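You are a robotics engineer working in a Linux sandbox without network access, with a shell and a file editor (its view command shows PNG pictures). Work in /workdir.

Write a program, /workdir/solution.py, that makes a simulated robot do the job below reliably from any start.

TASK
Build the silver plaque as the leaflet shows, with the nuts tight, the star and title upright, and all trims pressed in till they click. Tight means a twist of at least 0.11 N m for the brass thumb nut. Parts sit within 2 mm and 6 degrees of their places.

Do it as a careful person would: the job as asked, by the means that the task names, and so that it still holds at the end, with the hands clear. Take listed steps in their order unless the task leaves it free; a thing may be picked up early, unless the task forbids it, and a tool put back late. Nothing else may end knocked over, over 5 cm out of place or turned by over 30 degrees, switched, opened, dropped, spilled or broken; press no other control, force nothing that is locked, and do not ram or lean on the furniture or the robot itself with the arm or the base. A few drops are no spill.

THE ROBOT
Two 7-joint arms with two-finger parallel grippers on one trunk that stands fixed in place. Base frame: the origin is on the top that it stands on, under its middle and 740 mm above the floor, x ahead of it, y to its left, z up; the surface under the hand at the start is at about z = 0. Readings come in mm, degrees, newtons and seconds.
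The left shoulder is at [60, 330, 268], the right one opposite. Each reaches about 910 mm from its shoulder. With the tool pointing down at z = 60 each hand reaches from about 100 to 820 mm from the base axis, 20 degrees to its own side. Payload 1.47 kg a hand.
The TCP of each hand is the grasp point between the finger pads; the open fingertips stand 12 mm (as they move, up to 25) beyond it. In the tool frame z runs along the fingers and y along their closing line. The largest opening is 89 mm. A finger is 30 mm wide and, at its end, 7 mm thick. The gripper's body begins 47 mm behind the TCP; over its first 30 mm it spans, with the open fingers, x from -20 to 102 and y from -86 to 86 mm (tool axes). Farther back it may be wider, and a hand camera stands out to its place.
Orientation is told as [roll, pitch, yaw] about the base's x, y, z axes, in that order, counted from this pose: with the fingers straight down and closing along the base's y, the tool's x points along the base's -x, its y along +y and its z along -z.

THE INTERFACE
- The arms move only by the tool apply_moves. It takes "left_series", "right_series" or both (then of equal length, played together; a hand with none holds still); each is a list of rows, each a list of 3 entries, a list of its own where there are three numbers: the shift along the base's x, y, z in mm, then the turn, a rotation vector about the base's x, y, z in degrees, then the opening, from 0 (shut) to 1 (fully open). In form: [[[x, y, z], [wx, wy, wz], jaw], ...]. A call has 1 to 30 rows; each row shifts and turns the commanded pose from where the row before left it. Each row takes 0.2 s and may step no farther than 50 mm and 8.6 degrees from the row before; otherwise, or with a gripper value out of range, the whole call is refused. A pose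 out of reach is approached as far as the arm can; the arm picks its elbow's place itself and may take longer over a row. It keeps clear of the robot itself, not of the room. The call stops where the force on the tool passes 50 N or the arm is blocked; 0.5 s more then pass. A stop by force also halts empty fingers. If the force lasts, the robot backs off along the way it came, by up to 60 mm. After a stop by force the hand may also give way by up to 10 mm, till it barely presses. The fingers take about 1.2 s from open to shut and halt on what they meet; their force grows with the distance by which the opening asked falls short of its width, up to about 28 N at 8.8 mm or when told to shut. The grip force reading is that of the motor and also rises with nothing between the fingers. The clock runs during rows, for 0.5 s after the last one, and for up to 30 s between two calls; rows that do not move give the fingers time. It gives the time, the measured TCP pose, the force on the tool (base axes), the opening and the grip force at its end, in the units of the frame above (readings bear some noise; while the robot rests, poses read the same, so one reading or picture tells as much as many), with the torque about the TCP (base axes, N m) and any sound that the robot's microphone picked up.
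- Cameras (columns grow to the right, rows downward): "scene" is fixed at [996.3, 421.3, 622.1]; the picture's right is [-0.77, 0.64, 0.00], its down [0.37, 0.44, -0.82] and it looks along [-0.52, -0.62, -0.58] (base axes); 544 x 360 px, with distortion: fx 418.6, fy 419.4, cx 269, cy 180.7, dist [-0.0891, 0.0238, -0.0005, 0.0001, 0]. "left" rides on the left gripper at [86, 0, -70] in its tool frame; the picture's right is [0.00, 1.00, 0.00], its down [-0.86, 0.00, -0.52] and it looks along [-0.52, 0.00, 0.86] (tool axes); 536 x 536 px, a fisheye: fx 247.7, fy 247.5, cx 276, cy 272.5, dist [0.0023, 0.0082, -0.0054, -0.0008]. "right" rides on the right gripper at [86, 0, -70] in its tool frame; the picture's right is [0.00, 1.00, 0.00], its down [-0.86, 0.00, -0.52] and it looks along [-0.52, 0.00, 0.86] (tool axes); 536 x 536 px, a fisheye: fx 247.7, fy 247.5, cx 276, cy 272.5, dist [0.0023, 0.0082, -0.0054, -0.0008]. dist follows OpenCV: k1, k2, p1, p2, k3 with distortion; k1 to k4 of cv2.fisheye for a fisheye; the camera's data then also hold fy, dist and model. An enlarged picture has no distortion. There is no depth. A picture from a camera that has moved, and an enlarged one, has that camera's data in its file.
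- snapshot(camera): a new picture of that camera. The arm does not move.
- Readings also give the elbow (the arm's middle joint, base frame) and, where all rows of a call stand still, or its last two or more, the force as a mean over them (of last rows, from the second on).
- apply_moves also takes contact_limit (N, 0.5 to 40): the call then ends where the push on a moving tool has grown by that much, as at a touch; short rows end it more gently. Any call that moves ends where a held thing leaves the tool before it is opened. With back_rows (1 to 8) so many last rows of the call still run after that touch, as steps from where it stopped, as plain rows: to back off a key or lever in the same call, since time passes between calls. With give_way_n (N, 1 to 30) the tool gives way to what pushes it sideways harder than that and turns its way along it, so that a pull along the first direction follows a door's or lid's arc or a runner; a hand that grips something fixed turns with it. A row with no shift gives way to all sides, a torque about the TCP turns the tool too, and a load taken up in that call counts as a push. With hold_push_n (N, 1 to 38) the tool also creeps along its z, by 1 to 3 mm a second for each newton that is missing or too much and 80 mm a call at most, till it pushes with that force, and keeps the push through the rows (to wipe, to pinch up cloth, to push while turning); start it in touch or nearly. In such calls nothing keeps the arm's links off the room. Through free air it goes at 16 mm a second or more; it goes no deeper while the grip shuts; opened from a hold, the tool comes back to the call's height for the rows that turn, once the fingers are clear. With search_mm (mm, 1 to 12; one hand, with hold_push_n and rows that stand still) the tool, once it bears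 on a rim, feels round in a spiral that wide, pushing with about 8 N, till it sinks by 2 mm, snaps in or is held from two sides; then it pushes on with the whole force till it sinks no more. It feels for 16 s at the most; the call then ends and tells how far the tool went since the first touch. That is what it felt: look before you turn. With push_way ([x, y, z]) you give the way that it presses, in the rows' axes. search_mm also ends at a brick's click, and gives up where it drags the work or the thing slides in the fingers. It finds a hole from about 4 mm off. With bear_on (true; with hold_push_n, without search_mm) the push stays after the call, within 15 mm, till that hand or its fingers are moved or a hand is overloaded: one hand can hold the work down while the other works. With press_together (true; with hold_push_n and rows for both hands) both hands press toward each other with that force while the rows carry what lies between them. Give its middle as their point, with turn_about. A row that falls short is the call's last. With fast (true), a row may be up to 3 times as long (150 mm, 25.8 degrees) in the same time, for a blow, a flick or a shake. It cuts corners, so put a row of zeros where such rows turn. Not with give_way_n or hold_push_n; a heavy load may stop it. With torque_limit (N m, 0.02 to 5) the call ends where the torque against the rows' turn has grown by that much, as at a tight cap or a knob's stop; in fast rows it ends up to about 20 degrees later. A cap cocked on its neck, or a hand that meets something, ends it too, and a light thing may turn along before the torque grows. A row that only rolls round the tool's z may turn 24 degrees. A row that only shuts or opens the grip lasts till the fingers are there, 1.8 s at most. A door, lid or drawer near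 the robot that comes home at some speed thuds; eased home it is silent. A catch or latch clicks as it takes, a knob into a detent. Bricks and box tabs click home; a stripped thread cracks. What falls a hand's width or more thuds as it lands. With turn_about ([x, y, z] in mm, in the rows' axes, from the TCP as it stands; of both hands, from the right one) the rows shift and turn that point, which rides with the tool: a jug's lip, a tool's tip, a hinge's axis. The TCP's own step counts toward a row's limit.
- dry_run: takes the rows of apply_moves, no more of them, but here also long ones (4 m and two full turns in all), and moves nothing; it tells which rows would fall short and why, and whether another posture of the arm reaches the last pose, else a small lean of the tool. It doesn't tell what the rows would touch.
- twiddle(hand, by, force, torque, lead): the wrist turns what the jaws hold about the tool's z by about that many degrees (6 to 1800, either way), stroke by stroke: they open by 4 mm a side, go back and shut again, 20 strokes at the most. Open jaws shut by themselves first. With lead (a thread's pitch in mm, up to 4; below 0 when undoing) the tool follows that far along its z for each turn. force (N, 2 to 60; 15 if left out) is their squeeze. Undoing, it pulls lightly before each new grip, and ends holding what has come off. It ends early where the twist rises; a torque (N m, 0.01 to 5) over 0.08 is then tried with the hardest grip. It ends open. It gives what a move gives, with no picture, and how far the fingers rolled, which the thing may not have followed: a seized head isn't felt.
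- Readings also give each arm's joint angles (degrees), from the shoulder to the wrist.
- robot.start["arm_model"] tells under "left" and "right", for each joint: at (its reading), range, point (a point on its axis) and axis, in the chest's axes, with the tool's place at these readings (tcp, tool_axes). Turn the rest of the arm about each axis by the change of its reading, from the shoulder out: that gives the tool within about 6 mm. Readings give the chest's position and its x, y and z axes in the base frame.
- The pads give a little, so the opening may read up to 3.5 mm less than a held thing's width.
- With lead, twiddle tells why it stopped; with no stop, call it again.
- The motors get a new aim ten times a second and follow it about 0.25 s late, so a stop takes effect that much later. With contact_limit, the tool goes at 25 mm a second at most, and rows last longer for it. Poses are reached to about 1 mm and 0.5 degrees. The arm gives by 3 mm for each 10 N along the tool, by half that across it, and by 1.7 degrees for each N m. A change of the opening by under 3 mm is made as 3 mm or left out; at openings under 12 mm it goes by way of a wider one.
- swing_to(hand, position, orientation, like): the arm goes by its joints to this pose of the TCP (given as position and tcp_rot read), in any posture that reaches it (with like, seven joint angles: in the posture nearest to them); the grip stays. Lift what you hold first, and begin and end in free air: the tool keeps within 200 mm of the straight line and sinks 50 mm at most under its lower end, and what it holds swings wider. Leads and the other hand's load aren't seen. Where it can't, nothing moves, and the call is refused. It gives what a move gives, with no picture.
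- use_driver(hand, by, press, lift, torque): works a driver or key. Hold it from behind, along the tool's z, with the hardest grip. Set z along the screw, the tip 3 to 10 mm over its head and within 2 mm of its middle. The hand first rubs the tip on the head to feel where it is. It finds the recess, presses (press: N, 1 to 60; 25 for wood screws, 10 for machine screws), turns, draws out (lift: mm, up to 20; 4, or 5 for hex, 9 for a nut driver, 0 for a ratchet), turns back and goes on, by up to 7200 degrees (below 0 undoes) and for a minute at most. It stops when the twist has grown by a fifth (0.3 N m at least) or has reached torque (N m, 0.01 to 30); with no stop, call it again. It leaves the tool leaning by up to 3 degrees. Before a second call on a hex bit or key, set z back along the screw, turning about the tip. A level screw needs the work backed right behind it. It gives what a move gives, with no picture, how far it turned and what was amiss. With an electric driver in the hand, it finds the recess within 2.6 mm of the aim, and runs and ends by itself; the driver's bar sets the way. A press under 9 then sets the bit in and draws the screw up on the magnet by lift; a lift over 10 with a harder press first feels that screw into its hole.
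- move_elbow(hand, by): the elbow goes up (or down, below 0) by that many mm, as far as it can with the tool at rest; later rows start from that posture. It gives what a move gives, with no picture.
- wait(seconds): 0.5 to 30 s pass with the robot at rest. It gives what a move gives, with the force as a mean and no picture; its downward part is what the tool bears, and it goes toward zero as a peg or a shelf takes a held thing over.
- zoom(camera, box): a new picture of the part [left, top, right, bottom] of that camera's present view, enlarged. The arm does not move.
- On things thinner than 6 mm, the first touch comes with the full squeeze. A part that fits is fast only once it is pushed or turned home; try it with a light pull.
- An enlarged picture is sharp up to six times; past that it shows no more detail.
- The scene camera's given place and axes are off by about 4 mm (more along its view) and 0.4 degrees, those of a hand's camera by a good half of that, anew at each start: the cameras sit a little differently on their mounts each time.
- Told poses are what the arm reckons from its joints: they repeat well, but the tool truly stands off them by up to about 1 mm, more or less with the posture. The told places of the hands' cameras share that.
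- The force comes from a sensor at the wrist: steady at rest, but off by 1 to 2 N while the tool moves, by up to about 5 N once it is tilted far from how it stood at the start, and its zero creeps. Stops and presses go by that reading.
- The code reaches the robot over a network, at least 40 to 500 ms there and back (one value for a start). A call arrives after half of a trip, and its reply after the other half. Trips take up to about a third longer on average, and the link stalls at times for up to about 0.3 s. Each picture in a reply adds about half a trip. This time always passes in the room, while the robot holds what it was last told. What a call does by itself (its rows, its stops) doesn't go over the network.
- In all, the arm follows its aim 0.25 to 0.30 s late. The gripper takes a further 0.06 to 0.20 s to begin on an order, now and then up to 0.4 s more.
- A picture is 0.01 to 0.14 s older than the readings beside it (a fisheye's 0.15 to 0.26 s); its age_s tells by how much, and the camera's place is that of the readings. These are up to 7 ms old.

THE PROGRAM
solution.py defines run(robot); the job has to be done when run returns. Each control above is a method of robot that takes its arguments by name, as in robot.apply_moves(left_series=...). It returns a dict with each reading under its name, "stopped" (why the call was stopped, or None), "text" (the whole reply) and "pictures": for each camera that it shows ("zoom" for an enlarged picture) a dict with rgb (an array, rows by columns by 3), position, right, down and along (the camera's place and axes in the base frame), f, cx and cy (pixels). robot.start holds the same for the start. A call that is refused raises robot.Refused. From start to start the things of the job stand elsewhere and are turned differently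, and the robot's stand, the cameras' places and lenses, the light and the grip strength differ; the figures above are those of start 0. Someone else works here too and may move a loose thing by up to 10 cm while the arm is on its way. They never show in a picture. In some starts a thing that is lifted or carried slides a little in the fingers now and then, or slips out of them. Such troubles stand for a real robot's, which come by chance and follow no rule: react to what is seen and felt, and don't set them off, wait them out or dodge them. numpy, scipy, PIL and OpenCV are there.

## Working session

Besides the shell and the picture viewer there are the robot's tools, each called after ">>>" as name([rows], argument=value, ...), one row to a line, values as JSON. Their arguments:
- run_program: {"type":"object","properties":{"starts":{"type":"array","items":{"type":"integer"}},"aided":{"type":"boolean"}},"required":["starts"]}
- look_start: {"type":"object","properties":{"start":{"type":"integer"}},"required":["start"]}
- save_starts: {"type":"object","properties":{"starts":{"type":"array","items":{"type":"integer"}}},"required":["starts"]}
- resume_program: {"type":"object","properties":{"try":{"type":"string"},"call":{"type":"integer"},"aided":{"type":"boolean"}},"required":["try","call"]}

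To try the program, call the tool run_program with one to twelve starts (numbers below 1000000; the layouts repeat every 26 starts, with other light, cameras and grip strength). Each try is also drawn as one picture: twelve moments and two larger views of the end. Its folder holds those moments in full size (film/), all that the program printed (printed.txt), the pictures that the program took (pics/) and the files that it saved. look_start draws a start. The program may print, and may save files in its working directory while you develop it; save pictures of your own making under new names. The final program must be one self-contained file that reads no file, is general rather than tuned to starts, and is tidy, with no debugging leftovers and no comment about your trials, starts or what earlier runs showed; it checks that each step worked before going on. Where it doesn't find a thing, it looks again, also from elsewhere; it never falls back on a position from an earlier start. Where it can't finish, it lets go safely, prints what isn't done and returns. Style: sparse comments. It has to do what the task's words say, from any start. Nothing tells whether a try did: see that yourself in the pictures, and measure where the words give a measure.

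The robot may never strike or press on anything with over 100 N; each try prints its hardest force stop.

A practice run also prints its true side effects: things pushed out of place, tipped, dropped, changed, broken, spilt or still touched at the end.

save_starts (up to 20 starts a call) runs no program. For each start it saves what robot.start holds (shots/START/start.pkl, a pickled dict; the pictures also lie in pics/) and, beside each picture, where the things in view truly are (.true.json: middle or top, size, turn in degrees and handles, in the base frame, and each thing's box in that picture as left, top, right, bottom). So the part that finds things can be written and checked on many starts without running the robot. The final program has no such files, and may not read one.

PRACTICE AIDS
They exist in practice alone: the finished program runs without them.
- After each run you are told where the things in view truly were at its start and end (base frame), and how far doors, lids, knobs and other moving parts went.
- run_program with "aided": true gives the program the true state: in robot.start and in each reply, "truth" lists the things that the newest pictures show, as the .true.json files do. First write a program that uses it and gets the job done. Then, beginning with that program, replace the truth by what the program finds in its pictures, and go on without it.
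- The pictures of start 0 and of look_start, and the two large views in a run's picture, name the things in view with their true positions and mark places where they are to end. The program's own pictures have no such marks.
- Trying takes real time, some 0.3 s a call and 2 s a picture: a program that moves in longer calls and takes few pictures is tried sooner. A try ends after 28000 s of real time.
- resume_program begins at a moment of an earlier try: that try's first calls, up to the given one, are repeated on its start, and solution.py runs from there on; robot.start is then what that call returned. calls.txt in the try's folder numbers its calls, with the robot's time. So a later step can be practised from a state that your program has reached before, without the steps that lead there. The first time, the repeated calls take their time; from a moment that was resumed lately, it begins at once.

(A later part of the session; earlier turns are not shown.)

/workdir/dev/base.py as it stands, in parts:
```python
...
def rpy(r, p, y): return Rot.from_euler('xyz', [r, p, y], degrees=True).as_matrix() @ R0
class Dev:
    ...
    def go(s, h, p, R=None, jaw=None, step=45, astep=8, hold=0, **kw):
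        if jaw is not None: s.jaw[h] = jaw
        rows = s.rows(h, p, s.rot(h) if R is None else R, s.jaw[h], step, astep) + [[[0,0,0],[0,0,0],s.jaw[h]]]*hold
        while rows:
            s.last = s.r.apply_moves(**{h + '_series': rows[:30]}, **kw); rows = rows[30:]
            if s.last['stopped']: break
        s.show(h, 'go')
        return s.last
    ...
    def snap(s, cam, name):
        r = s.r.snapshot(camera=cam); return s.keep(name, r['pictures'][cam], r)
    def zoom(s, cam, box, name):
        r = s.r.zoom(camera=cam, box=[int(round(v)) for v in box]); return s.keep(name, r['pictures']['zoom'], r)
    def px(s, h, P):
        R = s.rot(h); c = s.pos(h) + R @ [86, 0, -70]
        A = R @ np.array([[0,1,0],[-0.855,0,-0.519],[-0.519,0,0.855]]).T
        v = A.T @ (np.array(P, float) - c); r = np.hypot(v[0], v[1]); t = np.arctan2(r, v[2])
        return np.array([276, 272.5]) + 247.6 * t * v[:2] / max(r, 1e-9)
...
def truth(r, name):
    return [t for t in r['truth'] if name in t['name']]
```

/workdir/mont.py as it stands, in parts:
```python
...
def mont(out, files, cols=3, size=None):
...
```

>>> run_program(starts=[0,1], aided=true)

```text
start 0: the program ran to its end; ended at 5 s after 10 calls; force stops 0; side effects: none; picture: runs/005_start0/film.png
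truly, at the start (base frame, mm): plaque back middle [438.0, -149.0, 31.0], turned 88.0 degrees; brown window card middle [391.0, -405.0, 17.0], turned 90.0 degrees; black window card middle [549.0, -519.0, 17.0], turned 90.0 degrees; blue window card middle [391.0, -291.0, 17.0], turned 90.0 degrees; red window card middle [549.0, -405.0, 17.0], turned 90.0 degrees; silver window card middle [391.0, -519.0, 17.0], turned 90.0 degrees; mirror tile middle [549.0, -291.0, 16.0], turned 90.0 degrees; black collar middle [488.0, -2.0, 10.0], turned 175.0 degrees; black collar middle [552.0, -35.0, 4.0], turned -121.0 degrees; black collar middle [618.0, 116.0, 10.0], turned 28.0 degrees; black collar middle [555.0, 106.0, 10.0], turned 173.0 degrees; brass thumb nut middle [412.0, 47.0, 14.0], turned 167.0 degrees; brass thumb nut middle [525.0, 17.0, 14.0], turned 28.0 degrees; brass thumb nut middle [415.0, 156.0, 14.0], turned 54.0 degrees; brass thumb nut middle [551.0, 161.0, 14.0], turned -129.0 degrees; blue gem stud middle [579.0, 8.0, 14.0], turned 60.0 degrees
truly, at the end (base frame, mm): plaque back middle [438.0, -149.0, 31.0], turned 88.0 degrees; brown window card middle [391.0, -405.0, 17.0], turned 90.0 degrees; black window card middle [549.0, -519.0, 17.0], turned 90.0 degrees; blue window card middle [391.0, -291.0, 17.0], turned 90.0 degrees; red window card middle [549.0, -405.0, 17.0], turned 90.0 degrees; silver window card middle [391.0, -519.0, 17.0], turned 90.0 degrees; mirror tile middle [549.0, -291.0, 16.0], turned 90.0 degrees; black collar middle [488.0, -2.0, 10.0], turned 175.0 degrees; black collar middle [552.0, -35.0, 4.0], turned -121.0 degrees; black collar middle [618.0, 116.0, 10.0], turned 28.0 degrees; black collar middle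 [555.0, 106.0, 10.0], turned 173.0 degrees; brass thumb nut middle [412.0, 47.0, 14.0], turned 167.0 degrees; brass thumb nut middle [525.0, 17.0, 14.0], turned 28.0 degrees; brass thumb nut middle [415.0, 156.0, 14.0], turned 54.0 degrees; brass thumb nut middle [551.0, 161.0, 14.0], turned -129.0 degrees; blue gem stud middle [579.0, 8.0, 14.0], turned 60.0 degrees
go left 1.4 [560.2, 64.9, 289.3] [0.0, 0.2, -0.1] F [0.6, -0.3, -0.2] T [0.05, 0.09, -0.01] gap 89.0 0.1 stop None []
go right 3.4 [560.1, -404.9, 290.3] [0.1, 0.2, 0.1] F [0.2, 0.3, 0.0] T [-0.03, 0.0, 0.0] gap 89.0 0.1 stop None []

start 1: the program ran to its end; ended at 7 s after 10 calls; force stops 0; side effects: none; picture: runs/005_start1/film.png
truly, at the start (base frame, mm): plaque back middle [414.0, -49.0, 31.0], turned -86.0 degrees; brown window card middle [391.0, -305.0, 17.0], turned 90.0 degrees; black window card middle [549.0, -419.0, 17.0], turned 90.0 degrees; blue window card middle [391.0, -191.0, 17.0], turned 90.0 degrees; red window card middle [549.0, -305.0, 17.0], turned 90.0 degrees; silver window card middle [391.0, -419.0, 17.0], turned 90.0 degrees; mirror tile middle [549.0, -191.0, 16.0], turned 90.0 degrees; black collar middle [358.0, 98.0, 10.0], turned 156.0 degrees; black collar middle [503.0, 160.0, 10.0], turned 46.0 degrees; black collar middle [381.0, 210.0, 10.0], turned 111.0 degrees; black collar middle [394.0, 347.0, 4.0], turned -154.0 degrees; brass thumb nut middle [497.0, 118.0, 14.0], turned -128.0 degrees; brass thumb nut middle [559.0, 81.0, 14.0], turned -90.0 degrees; brass thumb nut middle [616.0, 204.0, 8.0], turned -178.0 degrees; brass thumb nut middle [496.0, 197.0, 14.0], turned -37.0 degrees; blue gem stud middle [482.0, 67.0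, 8.0], turned -127.0 degrees
truly, at the end (base frame, mm): plaque back middle [414.0, -49.0, 31.0], turned -86.0 degrees; brown window card middle [391.0, -305.0, 17.0], turned 90.0 degrees; black window card middle [549.0, -419.0, 17.0], turned 90.0 degrees; blue window card middle [391.0, -191.0, 17.0], turned 90.0 degrees; red window card middle [549.0, -305.0, 17.0], turned 90.0 degrees; silver window card middle [391.0, -419.0, 17.0], turned 90.0 degrees; mirror tile middle [549.0, -191.0, 16.0], turned 90.0 degrees; black collar middle [358.0, 98.0, 10.0], turned 156.0 degrees; black collar middle [503.0, 160.0, 10.0], turned 46.0 degrees; black collar middle [381.0, 210.0, 10.0], turned 111.0 degrees; black collar middle [394.0, 347.0, 4.0], turned -154.0 degrees; brass thumb nut middle [497.0, 118.0, 14.0], turned -128.0 degrees; brass thumb nut middle [559.0, 81.0, 14.0], turned -90.0 degrees; brass thumb nut middle [616.0, 204.0, 8.0], turned -178.0 degrees; brass thumb nut middle [496.0, 197.0, 14.0], turned -37.0 degrees; blue gem stud middle [482.0, 67.0, 8.0], turned -127.0 degrees
go left 2.1 [559.1, 165.3, 290.7] [0.0, 0.0, 0.0] F [0.0, 0.0, 0.2] T [0.0, 0.0, 0.0] gap 88.9 0.0 stop None []
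go right 4.0 [560.9, -305.1, 289.8] [0.2, 0.1, 0.1] F [0.1, 0.3, 0.1] T [-0.04, 0.01, 0.03] gap 88.9 0.2 stop None []
```

```bash
cd /workdir; cat > dev/vis.py <<'E'
import numpy as np, cv2, pickle, glob, json
def load(path):
    p = pickle.load(open(path + '.pkl', 'rb')); p['rgb'] = cv2.imread(path + '.png')[..., ::-1].copy(); return p
def loadj(path):
    p = json.load(open(path + '.json'))
    for k in ('position','right','down','along','dist'):
        if k in p: p[k] = np.array(p[k], float)
    p['rgb'] = cv2.imread(path + '.png')[..., ::-1].copy(); return p
def project(p, P):
    v = (np.asarray(P, float) - p['position']) @ np.array([p['right'], p['down'], p['along']]).T
    if p.get('model') == 'fisheye':
        r = np.hypot(v[...,0], v[...,1]); t = np.arctan2(r, v[...,2]); k = p['dist']
        td = t*(1+k[0]*t**2+k[1]*t**4+k[2]*t**6+k[3]*t**8); s = td/np.maximum(r,1e-9)
        return np.stack([p['cx']+p['f']*s*v[...,0], p['cy']+p['fy']*s*v[...,1]], -1)
    x = v[...,0]/v[...,2]; y = v[...,1]/v[...,2]
    if p.get('model') == 'radial':
        k = p['dist']; r2 = x*x+y*y; g = 1+k[0]*r2+k[1]*r2**2+k[4]*r2**3
        x, y = x*g+2*k[2]*x*y+k[3]*(r2+2*x*x), y*g+k[2]*(r2+2*y*y)+2*k[3]*x*y
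    return np.stack([p['cx']+p['f']*x, p['cy']+p.get('fy', p['f'])*y], -1)
def top(p, x0, x1, y0, y1, z, res):
    X, Y = np.meshgrid(np.arange(x0, x1, res), np.arange(y0, y1, res), indexing='ij')
    u = project(p, np.stack([X, Y, np.full_like(X, z)], -1)).astype(np.float32)
    h, w = p['rgb'].shape[:2]
    ok = (u[...,0]>=0)&(u[...,0]<=w-1)&(u[...,1]>=0)&(u[...,1]<=h-1)
    return cv2.remap(p['rgb'], u[...,0], u[...,1], cv2.INTER_CUBIC), ok
def mosaic(run, res=0.5):
    ps = [load(f'{run}/t{i}{j}') for i in (0,1) for j in (0,1)]
    yc = round(ps[0]['position'][1]); out = None
    for k,p in enumerate(ps):
        im, ok = top(p, 300., 660., yc-195., yc+195., 10, res)
        if out is None: out = im.copy()
        H, W = ok.shape; m = np.zeros_like(ok); m[k//2*H//2:(k//2+1)*H//2, k%2*W//2:(k%2+1)*W//2] = True
        out[m] = im[m]
    return out[..., ::-1].copy()
E
python3 -c "
import sys; sys.path.insert(0,'dev')
from vis import *; from mont import mont
mont('v/a.png',[mosaic('runs/005_start0'),mosaic('runs/005_start1'),'runs/005_start1/cards.png','runs/005_start1/plaque.png'],2)
"
```

```text
(no output)
```

View /workdir/v/a.png

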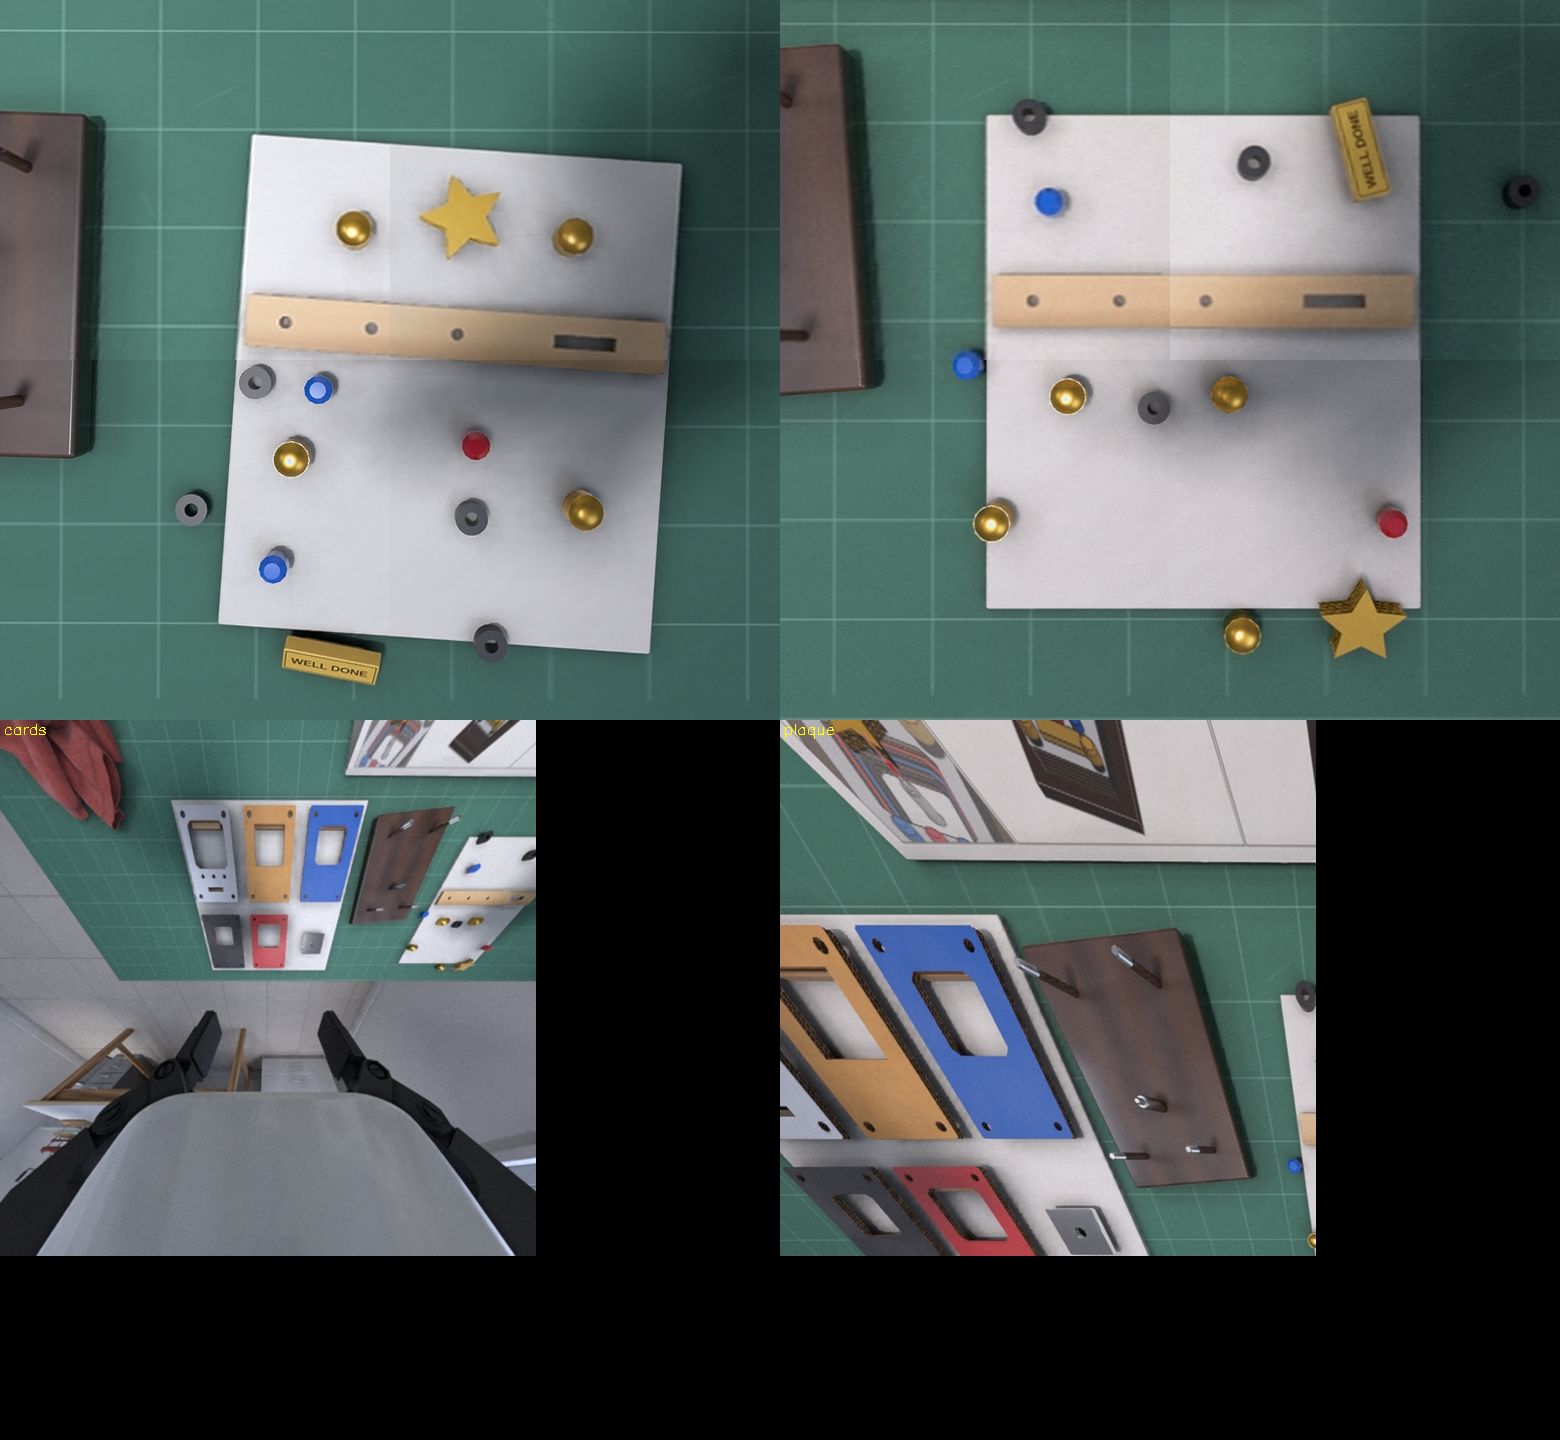

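```bash
cd /workdir; cat > dev/e2.py <<'E'
def box_of(d, h, cx, cy, rx, ry, z=10):
    u = np.array([d.px(h, [cx+a*rx, cy+b*ry, z]) for a in (-1,0,1) for b in (-1,0,1)])
    lo, hi = u.min(0), u.max(0); c = (lo+hi)/2; r = (hi-lo).max()/2
    return [c[0]-r, c[1]-r, c[0]+r, c[1]+r]
def run(robot):
    d = Dev(robot); T = robot.start; d.show = lambda *a: None
    pb = truth(T, 'plaque')[0]['centre']
    by = truth(T, 'brown')[0]['centre'][1]
    yc = by + 470
    d.go('left', [560, yc, 290], rpy(0,0,0))
    d.go('right', [560, by, 290], rpy(0,0,0))
    d.snap('left','L'); d.snap('right','R')
    for i,x in enumerate((400,560)):
        for j,y in enumerate((yc-90,yc+90)):
            d.zoom('left', box_of(d,'left',x,y,100,105), f't{i}{j}')
    for i,x in enumerate((391,549)):
        for j,y in enumerate((by-114,by,by+114)):
            d.zoom('right', box_of(d,'right',x,y,80,60), f'c{i}{j}')
    d.go('left', [500, yc+150, 290], rpy(0,0,0))
    d.go('right', [pb[0]+86, pb[1], 200], rpy(0,0,0))
    d.snap('right','P')
    d.zoom('right', box_of(d,'right',pb[0],pb[1],95,75,30), 'plaque')
E
cat dev/base.py dev/e2.py > solution.py
```

```text
(no output)
```

>>> run_program(starts=[2,3,4,5,6,7,8,9,10,11,12,13], aided=true)

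```text
start 2: the program ran to its end; ended at 10 s after 18 calls; force stops 0; side effects: none; picture: runs/006_start2/film.png
truly, at the start (base frame, mm): plaque back middle [399.0, -43.0, 31.0], turned 83.0 degrees; brown window card middle [391.0, -305.0, 17.0], turned 90.0 degrees; black window card middle [549.0, -419.0, 17.0], turned 90.0 degrees; blue window card middle [391.0, -191.0, 17.0], turned 90.0 degrees; red window card middle [549.0, -305.0, 17.0], turned 90.0 degrees; silver window card middle [391.0, -419.0, 17.0], turned 90.0 degrees; mirror tile middle [549.0, -191.0, 16.0], turned 90.0 degrees; black collar middle [522.0, 111.0, 10.0], turned 1.0 degrees; black collar middle [561.0, 39.0, 4.0], turned -12.0 degrees; black collar middle [607.0, 72.0, 8.0], turned -146.0 degrees; black collar middle [532.0, 259.0, 10.0], turned -118.0 degrees; brass thumb nut middle [484.0, 158.0, 14.0], turned -108.0 degrees; brass thumb nut middle [434.0, 65.0, 8.0], turned 156.0 degrees; brass thumb nut middle [585.0, 170.0, 14.0], turned 152.0 degrees; brass thumb nut middle [344.0, 280.0, 8.0], turned -131.0 degrees; blue gem stud middle [491.0, 92.0, 14.0], turned 119.0 degrees
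truly, at the end (base frame, mm): plaque back middle [399.0, -43.0, 31.0], turned 83.0 degrees; brown window card middle [391.0, -305.0, 17.0], turned 90.0 degrees; black window card middle [549.0, -419.0, 17.0], turned 90.0 degrees; blue window card middle [391.0, -191.0, 17.0], turned 90.0 degrees; red window card middle [549.0, -305.0, 17.0], turned 90.0 degrees; silver window card middle [391.0, -419.0, 17.0], turned 90.0 degrees; mirror tile middle [549.0, -191.0, 16.0], turned 90.0 degrees; black collar middle [522.0, 111.0, 10.0], turned 1.0 degrees; black collar middle [561.0, 39.0, 4.0], turned -12.0 degrees; black collar middle [607.0, 72.0, 8.0], turned -146.0 degrees; black collar middle [532.0, 259.0, 10.0], turned -118.0 degrees; brass thumb nut middle [484.0, 158.0, 14.0], turned -108.0 degrees; brass thumb nut middle [434.0, 65.0, 8.0], turned 156.0 degrees; brass thumb nut middle [585.0, 170.0, 14.0], turned 152.0 degrees; brass thumb nut middle [344.0, 280.0, 8.0], turned -131.0 degrees; blue gem stud middle [491.0, 92.0, 14.0], turned 119.0 degrees

start 3: the program ran to its end; ended at 12 s after 18 calls; force stops 0; side effects: none; picture: runs/006_start3/film.png
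truly, at the start (base frame, mm): plaque back middle [451.0, -31.0, 31.0], turned 87.0 degrees; brown window card middle [391.0, -305.0, 17.0], turned 90.0 degrees; black window card middle [549.0, -419.0, 17.0], turned 90.0 degrees; blue window card middle [391.0, -191.0, 17.0], turned 90.0 degrees; red window card middle [549.0, -305.0, 17.0], turned 90.0 degrees; silver window card middle [391.0, -419.0, 17.0], turned 90.0 degrees; mirror tile middle [549.0, -191.0, 16.0], turned 90.0 degrees; black collar middle [579.0, 54.0, 4.0], turned -135.0 degrees; black collar middle [389.0, 129.0, 10.0], turned 163.0 degrees; black collar middle [605.0, 301.0, 7.0], turned 3.0 degrees; black collar middle [496.0, 227.0, 10.0], turned -36.0 degrees; brass thumb nut middle [563.0, 126.0, 14.0], turned 60.0 degrees; brass thumb nut middle [396.0, 88.0, 14.0], turned -161.0 degrees; brass thumb nut middle [342.0, 97.0, 8.0], turned 146.0 degrees; brass thumb nut middle [538.0, 237.0, 14.0], turned -127.0 degrees; blue gem stud middle [478.0, 102.0, 14.0], turned 102.0 degrees
truly, at the end (base frame, mm): plaque back middle [451.0, -31.0, 31.0], turned 87.0 degrees; brown window card middle [391.0, -305.0, 17.0], turned 90.0 degrees; black window card middle [549.0, -419.0, 17.0], turned 90.0 degrees; blue window card middle [391.0, -191.0, 17.0], turned 90.0 degrees; red window card middle [549.0, -305.0, 17.0], turned 90.0 degrees; silver window card middle [391.0, -419.0, 17.0], turned 90.0 degrees; mirror tile middle [549.0, -191.0, 16.0], turned 90.0 degrees; black collar middle [579.0, 54.0, 4.0], turned -135.0 degrees; black collar middle [389.0, 129.0, 10.0], turned 163.0 degrees; black collar middle [605.0, 301.0, 7.0], turned 3.0 degrees; black collar middle [496.0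, 227.0, 10.0], turned -36.0 degrees; brass thumb nut middle [563.0, 126.0, 14.0], turned 60.0 degrees; brass thumb nut middle [396.0, 88.0, 14.0], turned -161.0 degrees; brass thumb nut middle [342.0, 97.0, 8.0], turned 146.0 degrees; brass thumb nut middle [538.0, 237.0, 14.0], turned -127.0 degrees; blue gem stud middle [478.0, 102.0, 14.0], turned 102.0 degrees

start 4: the program ran to its end; ended at 12 s after 18 calls; force stops 0; side effects: none; picture: runs/006_start4/film.png
truly, at the start (base frame, mm): plaque back middle [415.0, 78.0, 31.0], turned 90.0 degrees; brown window card middle [411.0, -202.0, 17.0], turned 90.0 degrees; black window card middle [569.0, -316.0, 17.0], turned 90.0 degrees; blue window card middle [411.0, -88.0, 17.0], turned 90.0 degrees; red window card middle [569.0, -202.0, 17.0], turned 90.0 degrees; silver window card middle [411.0, -316.0, 17.0], turned 90.0 degrees; mirror tile middle [569.0, -88.0, 16.0], turned 90.0 degrees; black collar middle [458.0, 166.0, 4.0], turned 172.0 degrees; black collar middle [570.0, 257.0, 10.0], turned 90.0 degrees; black collar middle [613.0, 218.0, 4.0], turned -32.0 degrees; black collar middle [599.0, 373.0, 10.0], turned 45.0 degrees; brass thumb nut middle [365.0, 223.0, 14.0], turned -106.0 degrees; brass thumb nut middle [527.0, 248.0, 14.0], turned -175.0 degrees; brass thumb nut middle [411.0, 383.0, 14.0], turned -175.0 degrees; brass thumb nut middle [545.0, 371.0, 14.0], turned -171.0 degrees; blue gem stud middle [551.0, 145.0, 8.0], turned -98.0 degrees
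truly, at the end (base frame, mm): plaque back middle [415.0, 78.0, 31.0], turned 90.0 degrees; brown window card middle [411.0, -202.0, 17.0], turned 90.0 degrees; black window card middle [569.0, -316.0, 17.0], turned 90.0 degrees; blue window card middle [411.0, -88.0, 17.0], turned 90.0 degrees; red window card middle [569.0, -202.0, 17.0], turned 90.0 degrees; silver window card middle [411.0, -316.0, 17.0], turned 90.0 degrees; mirror tile middle [569.0, -88.0, 16.0], turned 90.0 degrees; black collar middle [458.0, 166.0, 4.0], turned 172.0 degrees; black collar middle [570.0, 257.0, 10.0], turned 90.0 degrees; black collar middle [613.0, 218.0, 4.0], turned -32.0 degrees; black collar middle [599.0, 373.0, 10.0], turned 45.0 degrees; brass thumb nut middle [365.0, 223.0, 14.0], turned -106.0 degrees; brass thumb nut middle [527.0, 248.0, 14.0], turned -175.0 degrees; brass thumb nut middle [411.0, 383.0, 14.0], turned -175.0 degrees; brass thumb nut middle [545.0, 371.0, 14.0], turned -171.0 degrees; blue gem stud middle [551.0, 145.0, 8.0], turned -98.0 degrees

start 5: the program ran to its end; ended at 10 s after 18 calls; force stops 0; side effects: none; picture: runs/006_start5/film.png
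truly, at the start (base frame, mm): plaque back middle [405.0, -42.0, 31.0], turned 92.0 degrees; brown window card middle [391.0, -305.0, 17.0], turned 90.0 degrees; black window card middle [549.0, -419.0, 17.0], turned 90.0 degrees; blue window card middle [391.0, -191.0, 17.0], turned 90.0 degrees; red window card middle [549.0, -305.0, 17.0], turned 90.0 degrees; silver window card middle [391.0, -419.0, 17.0], turned 90.0 degrees; mirror tile middle [549.0, -191.0, 16.0], turned 90.0 degrees; black collar middle [391.0, 67.0, 4.0], turned 77.0 degrees; black collar middle [427.0, 69.0, 7.0], turned -132.0 degrees; black collar middle [345.0, 276.0, 7.0], turned -97.0 degrees; black collar middle [575.0, 286.0, 10.0], turned -166.0 degrees; brass thumb nut middle [569.0, 107.0, 14.0], turned 20.0 degrees; brass thumb nut middle [540.0, 54.0, 8.0], turned -160.0 degrees; brass thumb nut middle [345.0, 111.0, 11.0], turned -133.0 degrees; brass thumb nut middle [619.0, 210.0, 9.0], turned 79.0 degrees; blue gem stud middle [381.0, 116.0, 14.0], turned -178.0 degrees
truly, at the end (base frame, mm): plaque back middle [405.0, -42.0, 31.0], turned 92.0 degrees; brown window card middle [391.0, -305.0, 17.0], turned 90.0 degrees; black window card middle [549.0, -419.0, 17.0], turned 90.0 degrees; blue window card middle [391.0, -191.0, 17.0], turned 90.0 degrees; red window card middle [549.0, -305.0, 17.0], turned 90.0 degrees; silver window card middle [391.0, -419.0, 17.0], turned 90.0 degrees; mirror tile middle [549.0, -191.0, 16.0], turned 90.0 degrees; black collar middle [391.0, 67.0, 4.0], turned 77.0 degrees; black collar middle [427.0, 69.0, 7.0], turned -132.0 degrees; black collar middle [345.0, 276.0, 7.0], turned -97.0 degrees; black collar middle [575.0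, 286.0, 10.0], turned -166.0 degrees; brass thumb nut middle [569.0, 107.0, 14.0], turned 20.0 degrees; brass thumb nut middle [540.0, 54.0, 8.0], turned -160.0 degrees; brass thumb nut middle [345.0, 111.0, 11.0], turned -133.0 degrees; brass thumb nut middle [619.0, 210.0, 9.0], turned 79.0 degrees; blue gem stud middle [381.0, 116.0, 14.0], turned -178.0 degrees

start 6: the program ran to its end; ended at 11 s after 18 calls; force stops 0; side effects: none; picture: runs/006_start6/film.png
truly, at the start (base frame, mm): plaque back middle [412.0, -52.0, 31.0], turned 87.0 degrees; brown window card middle [391.0, -305.0, 17.0], turned 90.0 degrees; black window card middle [549.0, -419.0, 17.0], turned 90.0 degrees; blue window card middle [391.0, -191.0, 17.0], turned 90.0 degrees; red window card middle [549.0, -305.0, 17.0], turned 90.0 degrees; silver window card middle [391.0, -419.0, 17.0], turned 90.0 degrees; mirror tile middle [549.0, -191.0, 16.0], turned 90.0 degrees; black collar middle [579.0, 33.0, 4.0], turned 33.0 degrees; black collar middle [464.0, 68.0, 7.0], turned -176.0 degrees; black collar middle [522.0, 303.0, 4.0], turned -153.0 degrees; black collar middle [394.0, 272.0, 10.0], turned 150.0 degrees; brass thumb nut middle [400.0, 123.0, 14.0], turned 137.0 degrees; brass thumb nut middle [483.0, 125.0, 14.0], turned -57.0 degrees; brass thumb nut middle [597.0, 159.0, 14.0], turned 106.0 degrees; brass thumb nut middle [596.0, 275.0, 14.0], turned 34.0 degrees; blue gem stud middle [373.0, 77.0, 14.0], turned -71.0 degrees
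truly, at the end (base frame, mm): plaque back middle [412.0, -52.0, 31.0], turned 87.0 degrees; brown window card middle [391.0, -305.0, 17.0], turned 90.0 degrees; black window card middle [549.0, -419.0, 17.0], turned 90.0 degrees; blue window card middle [391.0, -191.0, 17.0], turned 90.0 degrees; red window card middle [549.0, -305.0, 17.0], turned 90.0 degrees; silver window card middle [391.0, -419.0, 17.0], turned 90.0 degrees; mirror tile middle [549.0, -191.0, 16.0], turned 90.0 degrees; black collar middle [579.0, 33.0, 4.0], turned 33.0 degrees; black collar middle [464.0, 68.0, 7.0], turned -176.0 degrees; black collar middle [522.0, 303.0, 4.0], turned -153.0 degrees; black collar middle [394.0, 272.0, 10.0], turned 150.0 degrees; brass thumb nut middle [400.0, 123.0, 14.0], turned 137.0 degrees; brass thumb nut middle [483.0, 125.0, 14.0], turned -57.0 degrees; brass thumb nut middle [597.0, 159.0, 14.0], turned 106.0 degrees; brass thumb nut middle [596.0, 275.0, 14.0], turned 34.0 degrees; blue gem stud middle [373.0, 77.0, 14.0], turned -71.0 degrees

start 7: the program ran to its end; ended at 15 s after 18 calls; force stops 0; side effects: none; picture: runs/006_start7/film.png
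truly, at the start (base frame, mm): plaque back middle [428.0, -33.0, 31.0], turned 87.0 degrees; brown window card middle [391.0, -305.0, 17.0], turned 90.0 degrees; black window card middle [549.0, -419.0, 17.0], turned 90.0 degrees; blue window card middle [391.0, -191.0, 17.0], turned 90.0 degrees; red window card middle [549.0, -305.0, 17.0], turned 90.0 degrees; silver window card middle [391.0, -419.0, 17.0], turned 90.0 degrees; mirror tile middle [549.0, -191.0, 16.0], turned 90.0 degrees; black collar middle [583.0, 106.0, 10.0], turned 91.0 degrees; black collar middle [583.0, 33.0, 4.0], turned -146.0 degrees; black collar middle [610.0, 197.0, 10.0], turned 111.0 degrees; black collar middle [414.0, 253.0, 10.0], turned 101.0 degrees; brass thumb nut middle [539.0, 130.0, 14.0], turned -17.0 degrees; brass thumb nut middle [536.0, 68.0, 11.0], turned 175.0 degrees; brass thumb nut middle [616.0, 147.0, 14.0], turned 171.0 degrees; brass thumb nut middle [615.0, 276.0, 14.0], turned 44.0 degrees; blue gem stud middle [371.0, 59.0, 8.0], turned 5.0 degrees
truly, at the end (base frame, mm): plaque back middle [428.0, -33.0, 31.0], turned 87.0 degrees; brown window card middle [391.0, -305.0, 17.0], turned 90.0 degrees; black window card middle [549.0, -419.0, 17.0], turned 90.0 degrees; blue window card middle [391.0, -191.0, 17.0], turned 90.0 degrees; red window card middle [549.0, -305.0, 17.0], turned 90.0 degrees; silver window card middle [391.0, -419.0, 17.0], turned 90.0 degrees; mirror tile middle [549.0, -191.0, 16.0], turned 90.0 degrees; black collar middle [583.0, 106.0, 10.0], turned 91.0 degrees; black collar middle [583.0, 33.0, 4.0], turned -146.0 degrees; black collar middle [610.0, 197.0, 10.0], turned 111.0 degrees; black collar middle [414.0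, 253.0, 10.0], turned 101.0 degrees; brass thumb nut middle [539.0, 130.0, 14.0], turned -17.0 degrees; brass thumb nut middle [536.0, 68.0, 11.0], turned 175.0 degrees; brass thumb nut middle [616.0, 147.0, 14.0], turned 171.0 degrees; brass thumb nut middle [615.0, 276.0, 14.0], turned 44.0 degrees; blue gem stud middle [371.0, 59.0, 8.0], turned 5.0 degrees

start 8: the program ran to its end; ended at 11 s after 18 calls; force stops 0; side effects: none; picture: runs/006_start8/film.png
truly, at the start (base frame, mm): plaque back middle [436.0, -34.0, 31.0], turned 85.0 degrees; brown window card middle [391.0, -305.0, 17.0], turned 90.0 degrees; black window card middle [549.0, -419.0, 17.0], turned 90.0 degrees; blue window card middle [391.0, -191.0, 17.0], turned 90.0 degrees; red window card middle [549.0, -305.0, 17.0], turned 90.0 degrees; silver window card middle [391.0, -419.0, 17.0], turned 90.0 degrees; mirror tile middle [549.0, -191.0, 16.0], turned 90.0 degrees; black collar middle [499.0, 96.0, 10.0], turned -18.0 degrees; black collar middle [365.0, 96.0, 10.0], turned -59.0 degrees; black collar middle [372.0, 293.0, 10.0], turned -123.0 degrees; black collar middle [615.0, 275.0, 4.0], turned 167.0 degrees; brass thumb nut middle [553.0, 63.0, 8.0], turned 91.0 degrees; brass thumb nut middle [406.0, 146.0, 14.0], turned 48.0 degrees; brass thumb nut middle [602.0, 62.0, 9.0], turned -173.0 degrees; brass thumb nut middle [343.0, 162.0, 8.0], turned 44.0 degrees; blue gem stud middle [562.0, 110.0, 14.0], turned -64.0 degrees
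truly, at the end (base frame, mm): plaque back middle [436.0, -34.0, 31.0], turned 85.0 degrees; brown window card middle [391.0, -305.0, 17.0], turned 90.0 degrees; black window card middle [549.0, -419.0, 17.0], turned 90.0 degrees; blue window card middle [391.0, -191.0, 17.0], turned 90.0 degrees; red window card middle [549.0, -305.0, 17.0], turned 90.0 degrees; silver window card middle [391.0, -419.0, 17.0], turned 90.0 degrees; mirror tile middle [549.0, -191.0, 16.0], turned 90.0 degrees; black collar middle [499.0, 96.0, 10.0], turned -18.0 degrees; black collar middle [365.0, 96.0, 10.0], turned -59.0 degrees; black collar middle [372.0, 293.0, 10.0], turned -123.0 degrees; black collar middle [615.0, 275.0, 4.0], turned 167.0 degrees; brass thumb nut middle [553.0, 63.0, 8.0], turned 91.0 degrees; brass thumb nut middle [406.0, 146.0, 14.0], turned 48.0 degrees; brass thumb nut middle [602.0, 62.0, 9.0], turned -173.0 degrees; brass thumb nut middle [343.0, 162.0, 8.0], turned 44.0 degrees; blue gem stud middle [562.0, 110.0, 14.0], turned -64.0 degrees

start 9: the program ran to its end; ended at 16 s after 18 calls; force stops 0; side effects: none; picture: runs/006_start9/film.png
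truly, at the start (base frame, mm): plaque back middle [465.0, 63.0, 31.0], turned 93.0 degrees; brown window card middle [391.0, -205.0, 17.0], turned 90.0 degrees; black window card middle [549.0, -319.0, 17.0], turned 90.0 degrees; blue window card middle [391.0, -91.0, 17.0], turned 90.0 degrees; red window card middle [549.0, -205.0, 17.0], turned 90.0 degrees; silver window card middle [391.0, -319.0, 17.0], turned 90.0 degrees; mirror tile middle [549.0, -91.0, 16.0], turned 90.0 degrees; black collar middle [404.0, 221.0, 10.0], turned -98.0 degrees; black collar middle [540.0, 232.0, 10.0], turned -160.0 degrees; black collar middle [596.0, 362.0, 10.0], turned -20.0 degrees; black collar middle [533.0, 314.0, 10.0], turned 173.0 degrees; brass thumb nut middle [535.0, 163.0, 8.0], turned -95.0 degrees; brass thumb nut middle [388.0, 187.0, 14.0], turned -1.0 degrees; brass thumb nut middle [343.0, 344.0, 8.0], turned 161.0 degrees; brass thumb nut middle [346.0, 205.0, 11.0], turned 139.0 degrees; blue gem stud middle [436.0, 149.0, 8.0], turned 137.0 degrees
truly, at the end (base frame, mm): plaque back middle [465.0, 63.0, 31.0], turned 93.0 degrees; brown window card middle [391.0, -205.0, 17.0], turned 90.0 degrees; black window card middle [549.0, -319.0, 17.0], turned 90.0 degrees; blue window card middle [391.0, -91.0, 17.0], turned 90.0 degrees; red window card middle [549.0, -205.0, 17.0], turned 90.0 degrees; silver window card middle [391.0, -319.0, 17.0], turned 90.0 degrees; mirror tile middle [549.0, -91.0, 16.0], turned 90.0 degrees; black collar middle [404.0, 221.0, 10.0], turned -98.0 degrees; black collar middle [540.0, 232.0, 10.0], turned -160.0 degrees; black collar middle [596.0, 362.0, 10.0], turned -20.0 degrees; black collar middle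 [533.0, 314.0, 10.0], turned 173.0 degrees; brass thumb nut middle [535.0, 163.0, 8.0], turned -95.0 degrees; brass thumb nut middle [388.0, 187.0, 14.0], turned -1.0 degrees; brass thumb nut middle [343.0, 344.0, 8.0], turned 161.0 degrees; brass thumb nut middle [346.0, 205.0, 11.0], turned 139.0 degrees; blue gem stud middle [436.0, 149.0, 8.0], turned 137.0 degrees

start 10: the program ran to its end; ended at 13 s after 18 calls; force stops 0; side effects: none; picture: runs/006_start10/film.png
truly, at the start (base frame, mm): plaque back middle [442.0, 66.0, 31.0], turned 87.0 degrees; brown window card middle [391.0, -205.0, 17.0], turned 90.0 degrees; black window card middle [549.0, -319.0, 17.0], turned 90.0 degrees; blue window card middle [391.0, -91.0, 17.0], turned 90.0 degrees; red window card middle [549.0, -205.0, 17.0], turned 90.0 degrees; silver window card middle [391.0, -319.0, 17.0], turned 90.0 degrees; mirror tile middle [549.0, -91.0, 16.0], turned 90.0 degrees; black collar middle [526.0, 209.0, 10.0], turned 83.0 degrees; black collar middle [513.0, 253.0, 10.0], turned -47.0 degrees; black collar middle [533.0, 405.0, 4.0], turned 135.0 degrees; black collar middle [379.0, 343.0, 10.0], turned 65.0 degrees; brass thumb nut middle [579.0, 155.0, 8.0], turned 157.0 degrees; brass thumb nut middle [480.0, 162.0, 9.0], turned 173.0 degrees; brass thumb nut middle [551.0, 324.0, 14.0], turned 16.0 degrees; brass thumb nut middle [576.0, 367.0, 14.0], turned 32.0 degrees; blue gem stud middle [362.0, 141.0, 7.0], turned 13.0 degrees
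truly, at the end (base frame, mm): plaque back middle [442.0, 66.0, 31.0], turned 87.0 degrees; brown window card middle [391.0, -205.0, 17.0], turned 90.0 degrees; black window card middle [549.0, -319.0, 17.0], turned 90.0 degrees; blue window card middle [391.0, -91.0, 17.0], turned 90.0 degrees; red window card middle [549.0, -205.0, 17.0], turned 90.0 degrees; silver window card middle [391.0, -319.0, 17.0], turned 90.0 degrees; mirror tile middle [549.0, -91.0, 16.0], turned 90.0 degrees; black collar middle [526.0, 209.0, 10.0], turned 83.0 degrees; black collar middle [513.0, 253.0, 10.0], turned -47.0 degrees; black collar middle [533.0, 405.0, 4.0], turned 135.0 degrees; black collar middle [379.0, 343.0, 10.0], turned 65.0 degrees; brass thumb nut middle [579.0, 155.0, 8.0], turned 157.0 degrees; brass thumb nut middle [480.0, 162.0, 9.0], turned 173.0 degrees; brass thumb nut middle [551.0, 324.0, 14.0], turned 16.0 degrees; brass thumb nut middle [576.0, 367.0, 14.0], turned 32.0 degrees; blue gem stud middle [362.0, 141.0, 7.0], turned 13.0 degrees

start 11: the program ran to its end; ended at 17 s after 18 calls; force stops 0; side effects: none; picture: runs/006_start11/film.png
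truly, at the start (base frame, mm): plaque back middle [440.0, 70.0, 31.0], turned 90.0 degrees; brown window card middle [393.0, -201.0, 17.0], turned 89.0 degrees; black window card middle [549.0, -318.0, 17.0], turned 89.0 degrees; blue window card middle [395.0, -87.0, 17.0], turned 89.0 degrees; red window card middle [551.0, -204.0, 17.0], turned 89.0 degrees; silver window card middle [391.0, -315.0, 17.0], turned 89.0 degrees; mirror tile middle [553.0, -90.0, 16.0], turned 89.0 degrees; black collar middle [552.0, 153.0, 4.0], turned -170.0 degrees; black collar middle [570.0, 257.0, 10.0], turned 90.0 degrees; black collar middle [601.0, 371.0, 10.0], turned -132.0 degrees; black collar middle [559.0, 310.0, 10.0], turned 107.0 degrees; brass thumb nut middle [372.0, 201.0, 14.0], turned -104.0 degrees; brass thumb nut middle [515.0, 257.0, 14.0], turned 90.0 degrees; brass thumb nut middle [621.0, 203.0, 9.0], turned 96.0 degrees; brass thumb nut middle [461.0, 404.0, 8.0], turned -37.0 degrees; blue gem stud middle [491.0, 159.0, 8.0], turned -156.0 degrees
truly, at the end (base frame, mm): plaque back middle [440.0, 70.0, 31.0], turned 90.0 degrees; brown window card middle [393.0, -201.0, 17.0], turned 89.0 degrees; black window card middle [549.0, -318.0, 17.0], turned 89.0 degrees; blue window card middle [395.0, -87.0, 17.0], turned 89.0 degrees; red window card middle [551.0, -204.0, 17.0], turned 89.0 degrees; silver window card middle [391.0, -315.0, 17.0], turned 89.0 degrees; mirror tile middle [553.0, -90.0, 16.0], turned 89.0 degrees; black collar middle [552.0, 153.0, 4.0], turned -170.0 degrees; black collar middle [570.0, 257.0, 10.0], turned 90.0 degrees; black collar middle [601.0, 371.0, 10.0], turned -132.0 degrees; black collar middle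 [559.0, 310.0, 10.0], turned 107.0 degrees; brass thumb nut middle [372.0, 201.0, 14.0], turned -104.0 degrees; brass thumb nut middle [515.0, 257.0, 14.0], turned 90.0 degrees; brass thumb nut middle [621.0, 203.0, 9.0], turned 96.0 degrees; brass thumb nut middle [461.0, 404.0, 8.0], turned -37.0 degrees; blue gem stud middle [491.0, 159.0, 8.0], turned -156.0 degrees

start 12: the program ran to its end; ended at 16 s after 18 calls; force stops 0; side effects: none; picture: runs/006_start12/film.png
truly, at the start (base frame, mm): plaque back middle [404.0, 71.0, 31.0], turned 88.0 degrees; brown window card middle [391.0, -205.0, 17.0], turned 90.0 degrees; black window card middle [549.0, -319.0, 17.0], turned 90.0 degrees; blue window card middle [391.0, -91.0, 17.0], turned 90.0 degrees; red window card middle [549.0, -205.0, 17.0], turned 90.0 degrees; silver window card middle [391.0, -319.0, 17.0], turned 90.0 degrees; mirror tile middle [549.0, -91.0, 16.0], turned 90.0 degrees; black collar middle [414.0, 222.0, 10.0], turned -118.0 degrees; black collar middle [493.0, 245.0, 10.0], turned -98.0 degrees; black collar middle [369.0, 344.0, 10.0], turned 20.0 degrees; black collar middle [585.0, 174.0, 8.0], turned 56.0 degrees; brass thumb nut middle [527.0, 169.0, 8.0], turned -62.0 degrees; brass thumb nut middle [477.0, 204.0, 14.0], turned 67.0 degrees; brass thumb nut middle [551.0, 391.0, 14.0], turned 108.0 degrees; brass thumb nut middle [480.0, 300.0, 14.0], turned 64.0 degrees; blue gem stud middle [461.0, 166.0, 8.0], turned -102.0 degrees
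truly, at the end (base frame, mm): plaque back middle [404.0, 71.0, 31.0], turned 88.0 degrees; brown window card middle [391.0, -205.0, 17.0], turned 90.0 degrees; black window card middle [549.0, -319.0, 17.0], turned 90.0 degrees; blue window card middle [391.0, -91.0, 17.0], turned 90.0 degrees; red window card middle [549.0, -205.0, 17.0], turned 90.0 degrees; silver window card middle [391.0, -319.0, 17.0], turned 90.0 degrees; mirror tile middle [549.0, -91.0, 16.0], turned 90.0 degrees; black collar middle [414.0, 222.0, 10.0], turned -118.0 degrees; black collar middle [493.0, 245.0, 10.0], turned -98.0 degrees; black collar middle [369.0, 344.0, 10.0], turned 20.0 degrees; black collar middle [585.0, 174.0, 8.0], turned 56.0 degrees; brass thumb nut middle [527.0, 169.0, 8.0], turned -62.0 degrees; brass thumb nut middle [477.0, 204.0, 14.0], turned 67.0 degrees; brass thumb nut middle [551.0, 391.0, 14.0], turned 108.0 degrees; brass thumb nut middle [480.0, 300.0, 14.0], turned 64.0 degrees; blue gem stud middle [461.0, 166.0, 8.0], turned -102.0 degrees

start 13: the program ran to its end; ended at 9 s after 18 calls; force stops 0; side effects: none; picture: runs/006_start13/film.png
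truly, at the start (base frame, mm): plaque back middle [421.0, 56.0, 31.0], turned 89.0 degrees; brown window card middle [391.0, -205.0, 17.0], turned 90.0 degrees; black window card middle [549.0, -319.0, 17.0], turned 90.0 degrees; blue window card middle [391.0, -91.0, 17.0], turned 90.0 degrees; red window card middle [549.0, -205.0, 17.0], turned 90.0 degrees; silver window card middle [391.0, -319.0, 17.0], turned 90.0 degrees; mirror tile middle [549.0, -91.0, 16.0], turned 90.0 degrees; black collar middle [535.0, 161.0, 4.0], turned 2.0 degrees; black collar middle [361.0, 165.0, 4.0], turned 116.0 degrees; black collar middle [614.0, 163.0, 4.0], turned -130.0 degrees; black collar middle [479.0, 290.0, 10.0], turned -159.0 degrees; brass thumb nut middle [578.0, 161.0, 8.0], turned -3.0 degrees; brass thumb nut middle [484.0, 240.0, 14.0], turned -155.0 degrees; brass thumb nut middle [622.0, 228.0, 9.0], turned -86.0 degrees; brass thumb nut middle [502.0, 384.0, 14.0], turned -112.0 degrees; blue gem stud middle [519.0, 198.0, 14.0], turned 174.0 degrees
truly, at the end (base frame, mm): plaque back middle [421.0, 56.0, 31.0], turned 89.0 degrees; brown window card middle [391.0, -205.0, 17.0], turned 90.0 degrees; black window card middle [549.0, -319.0, 17.0], turned 90.0 degrees; blue window card middle [391.0, -91.0, 17.0], turned 90.0 degrees; red window card middle [549.0, -205.0, 17.0], turned 90.0 degrees; silver window card middle [391.0, -319.0, 17.0], turned 90.0 degrees; mirror tile middle [549.0, -91.0, 16.0], turned 90.0 degrees; black collar middle [535.0, 161.0, 4.0], turned 2.0 degrees; black collar middle [361.0, 165.0, 4.0], turned 116.0 degrees; black collar middle [614.0, 163.0, 4.0], turned -130.0 degrees; black collar middle [479.0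, 290.0, 10.0], turned -159.0 degrees; brass thumb nut middle [578.0, 161.0, 8.0], turned -3.0 degrees; brass thumb nut middle [484.0, 240.0, 14.0], turned -155.0 degrees; brass thumb nut middle [622.0, 228.0, 9.0], turned -86.0 degrees; brass thumb nut middle [502.0, 384.0, 14.0], turned -112.0 degrees; blue gem stud middle [519.0, 198.0, 14.0], turned 174.0 degrees
```

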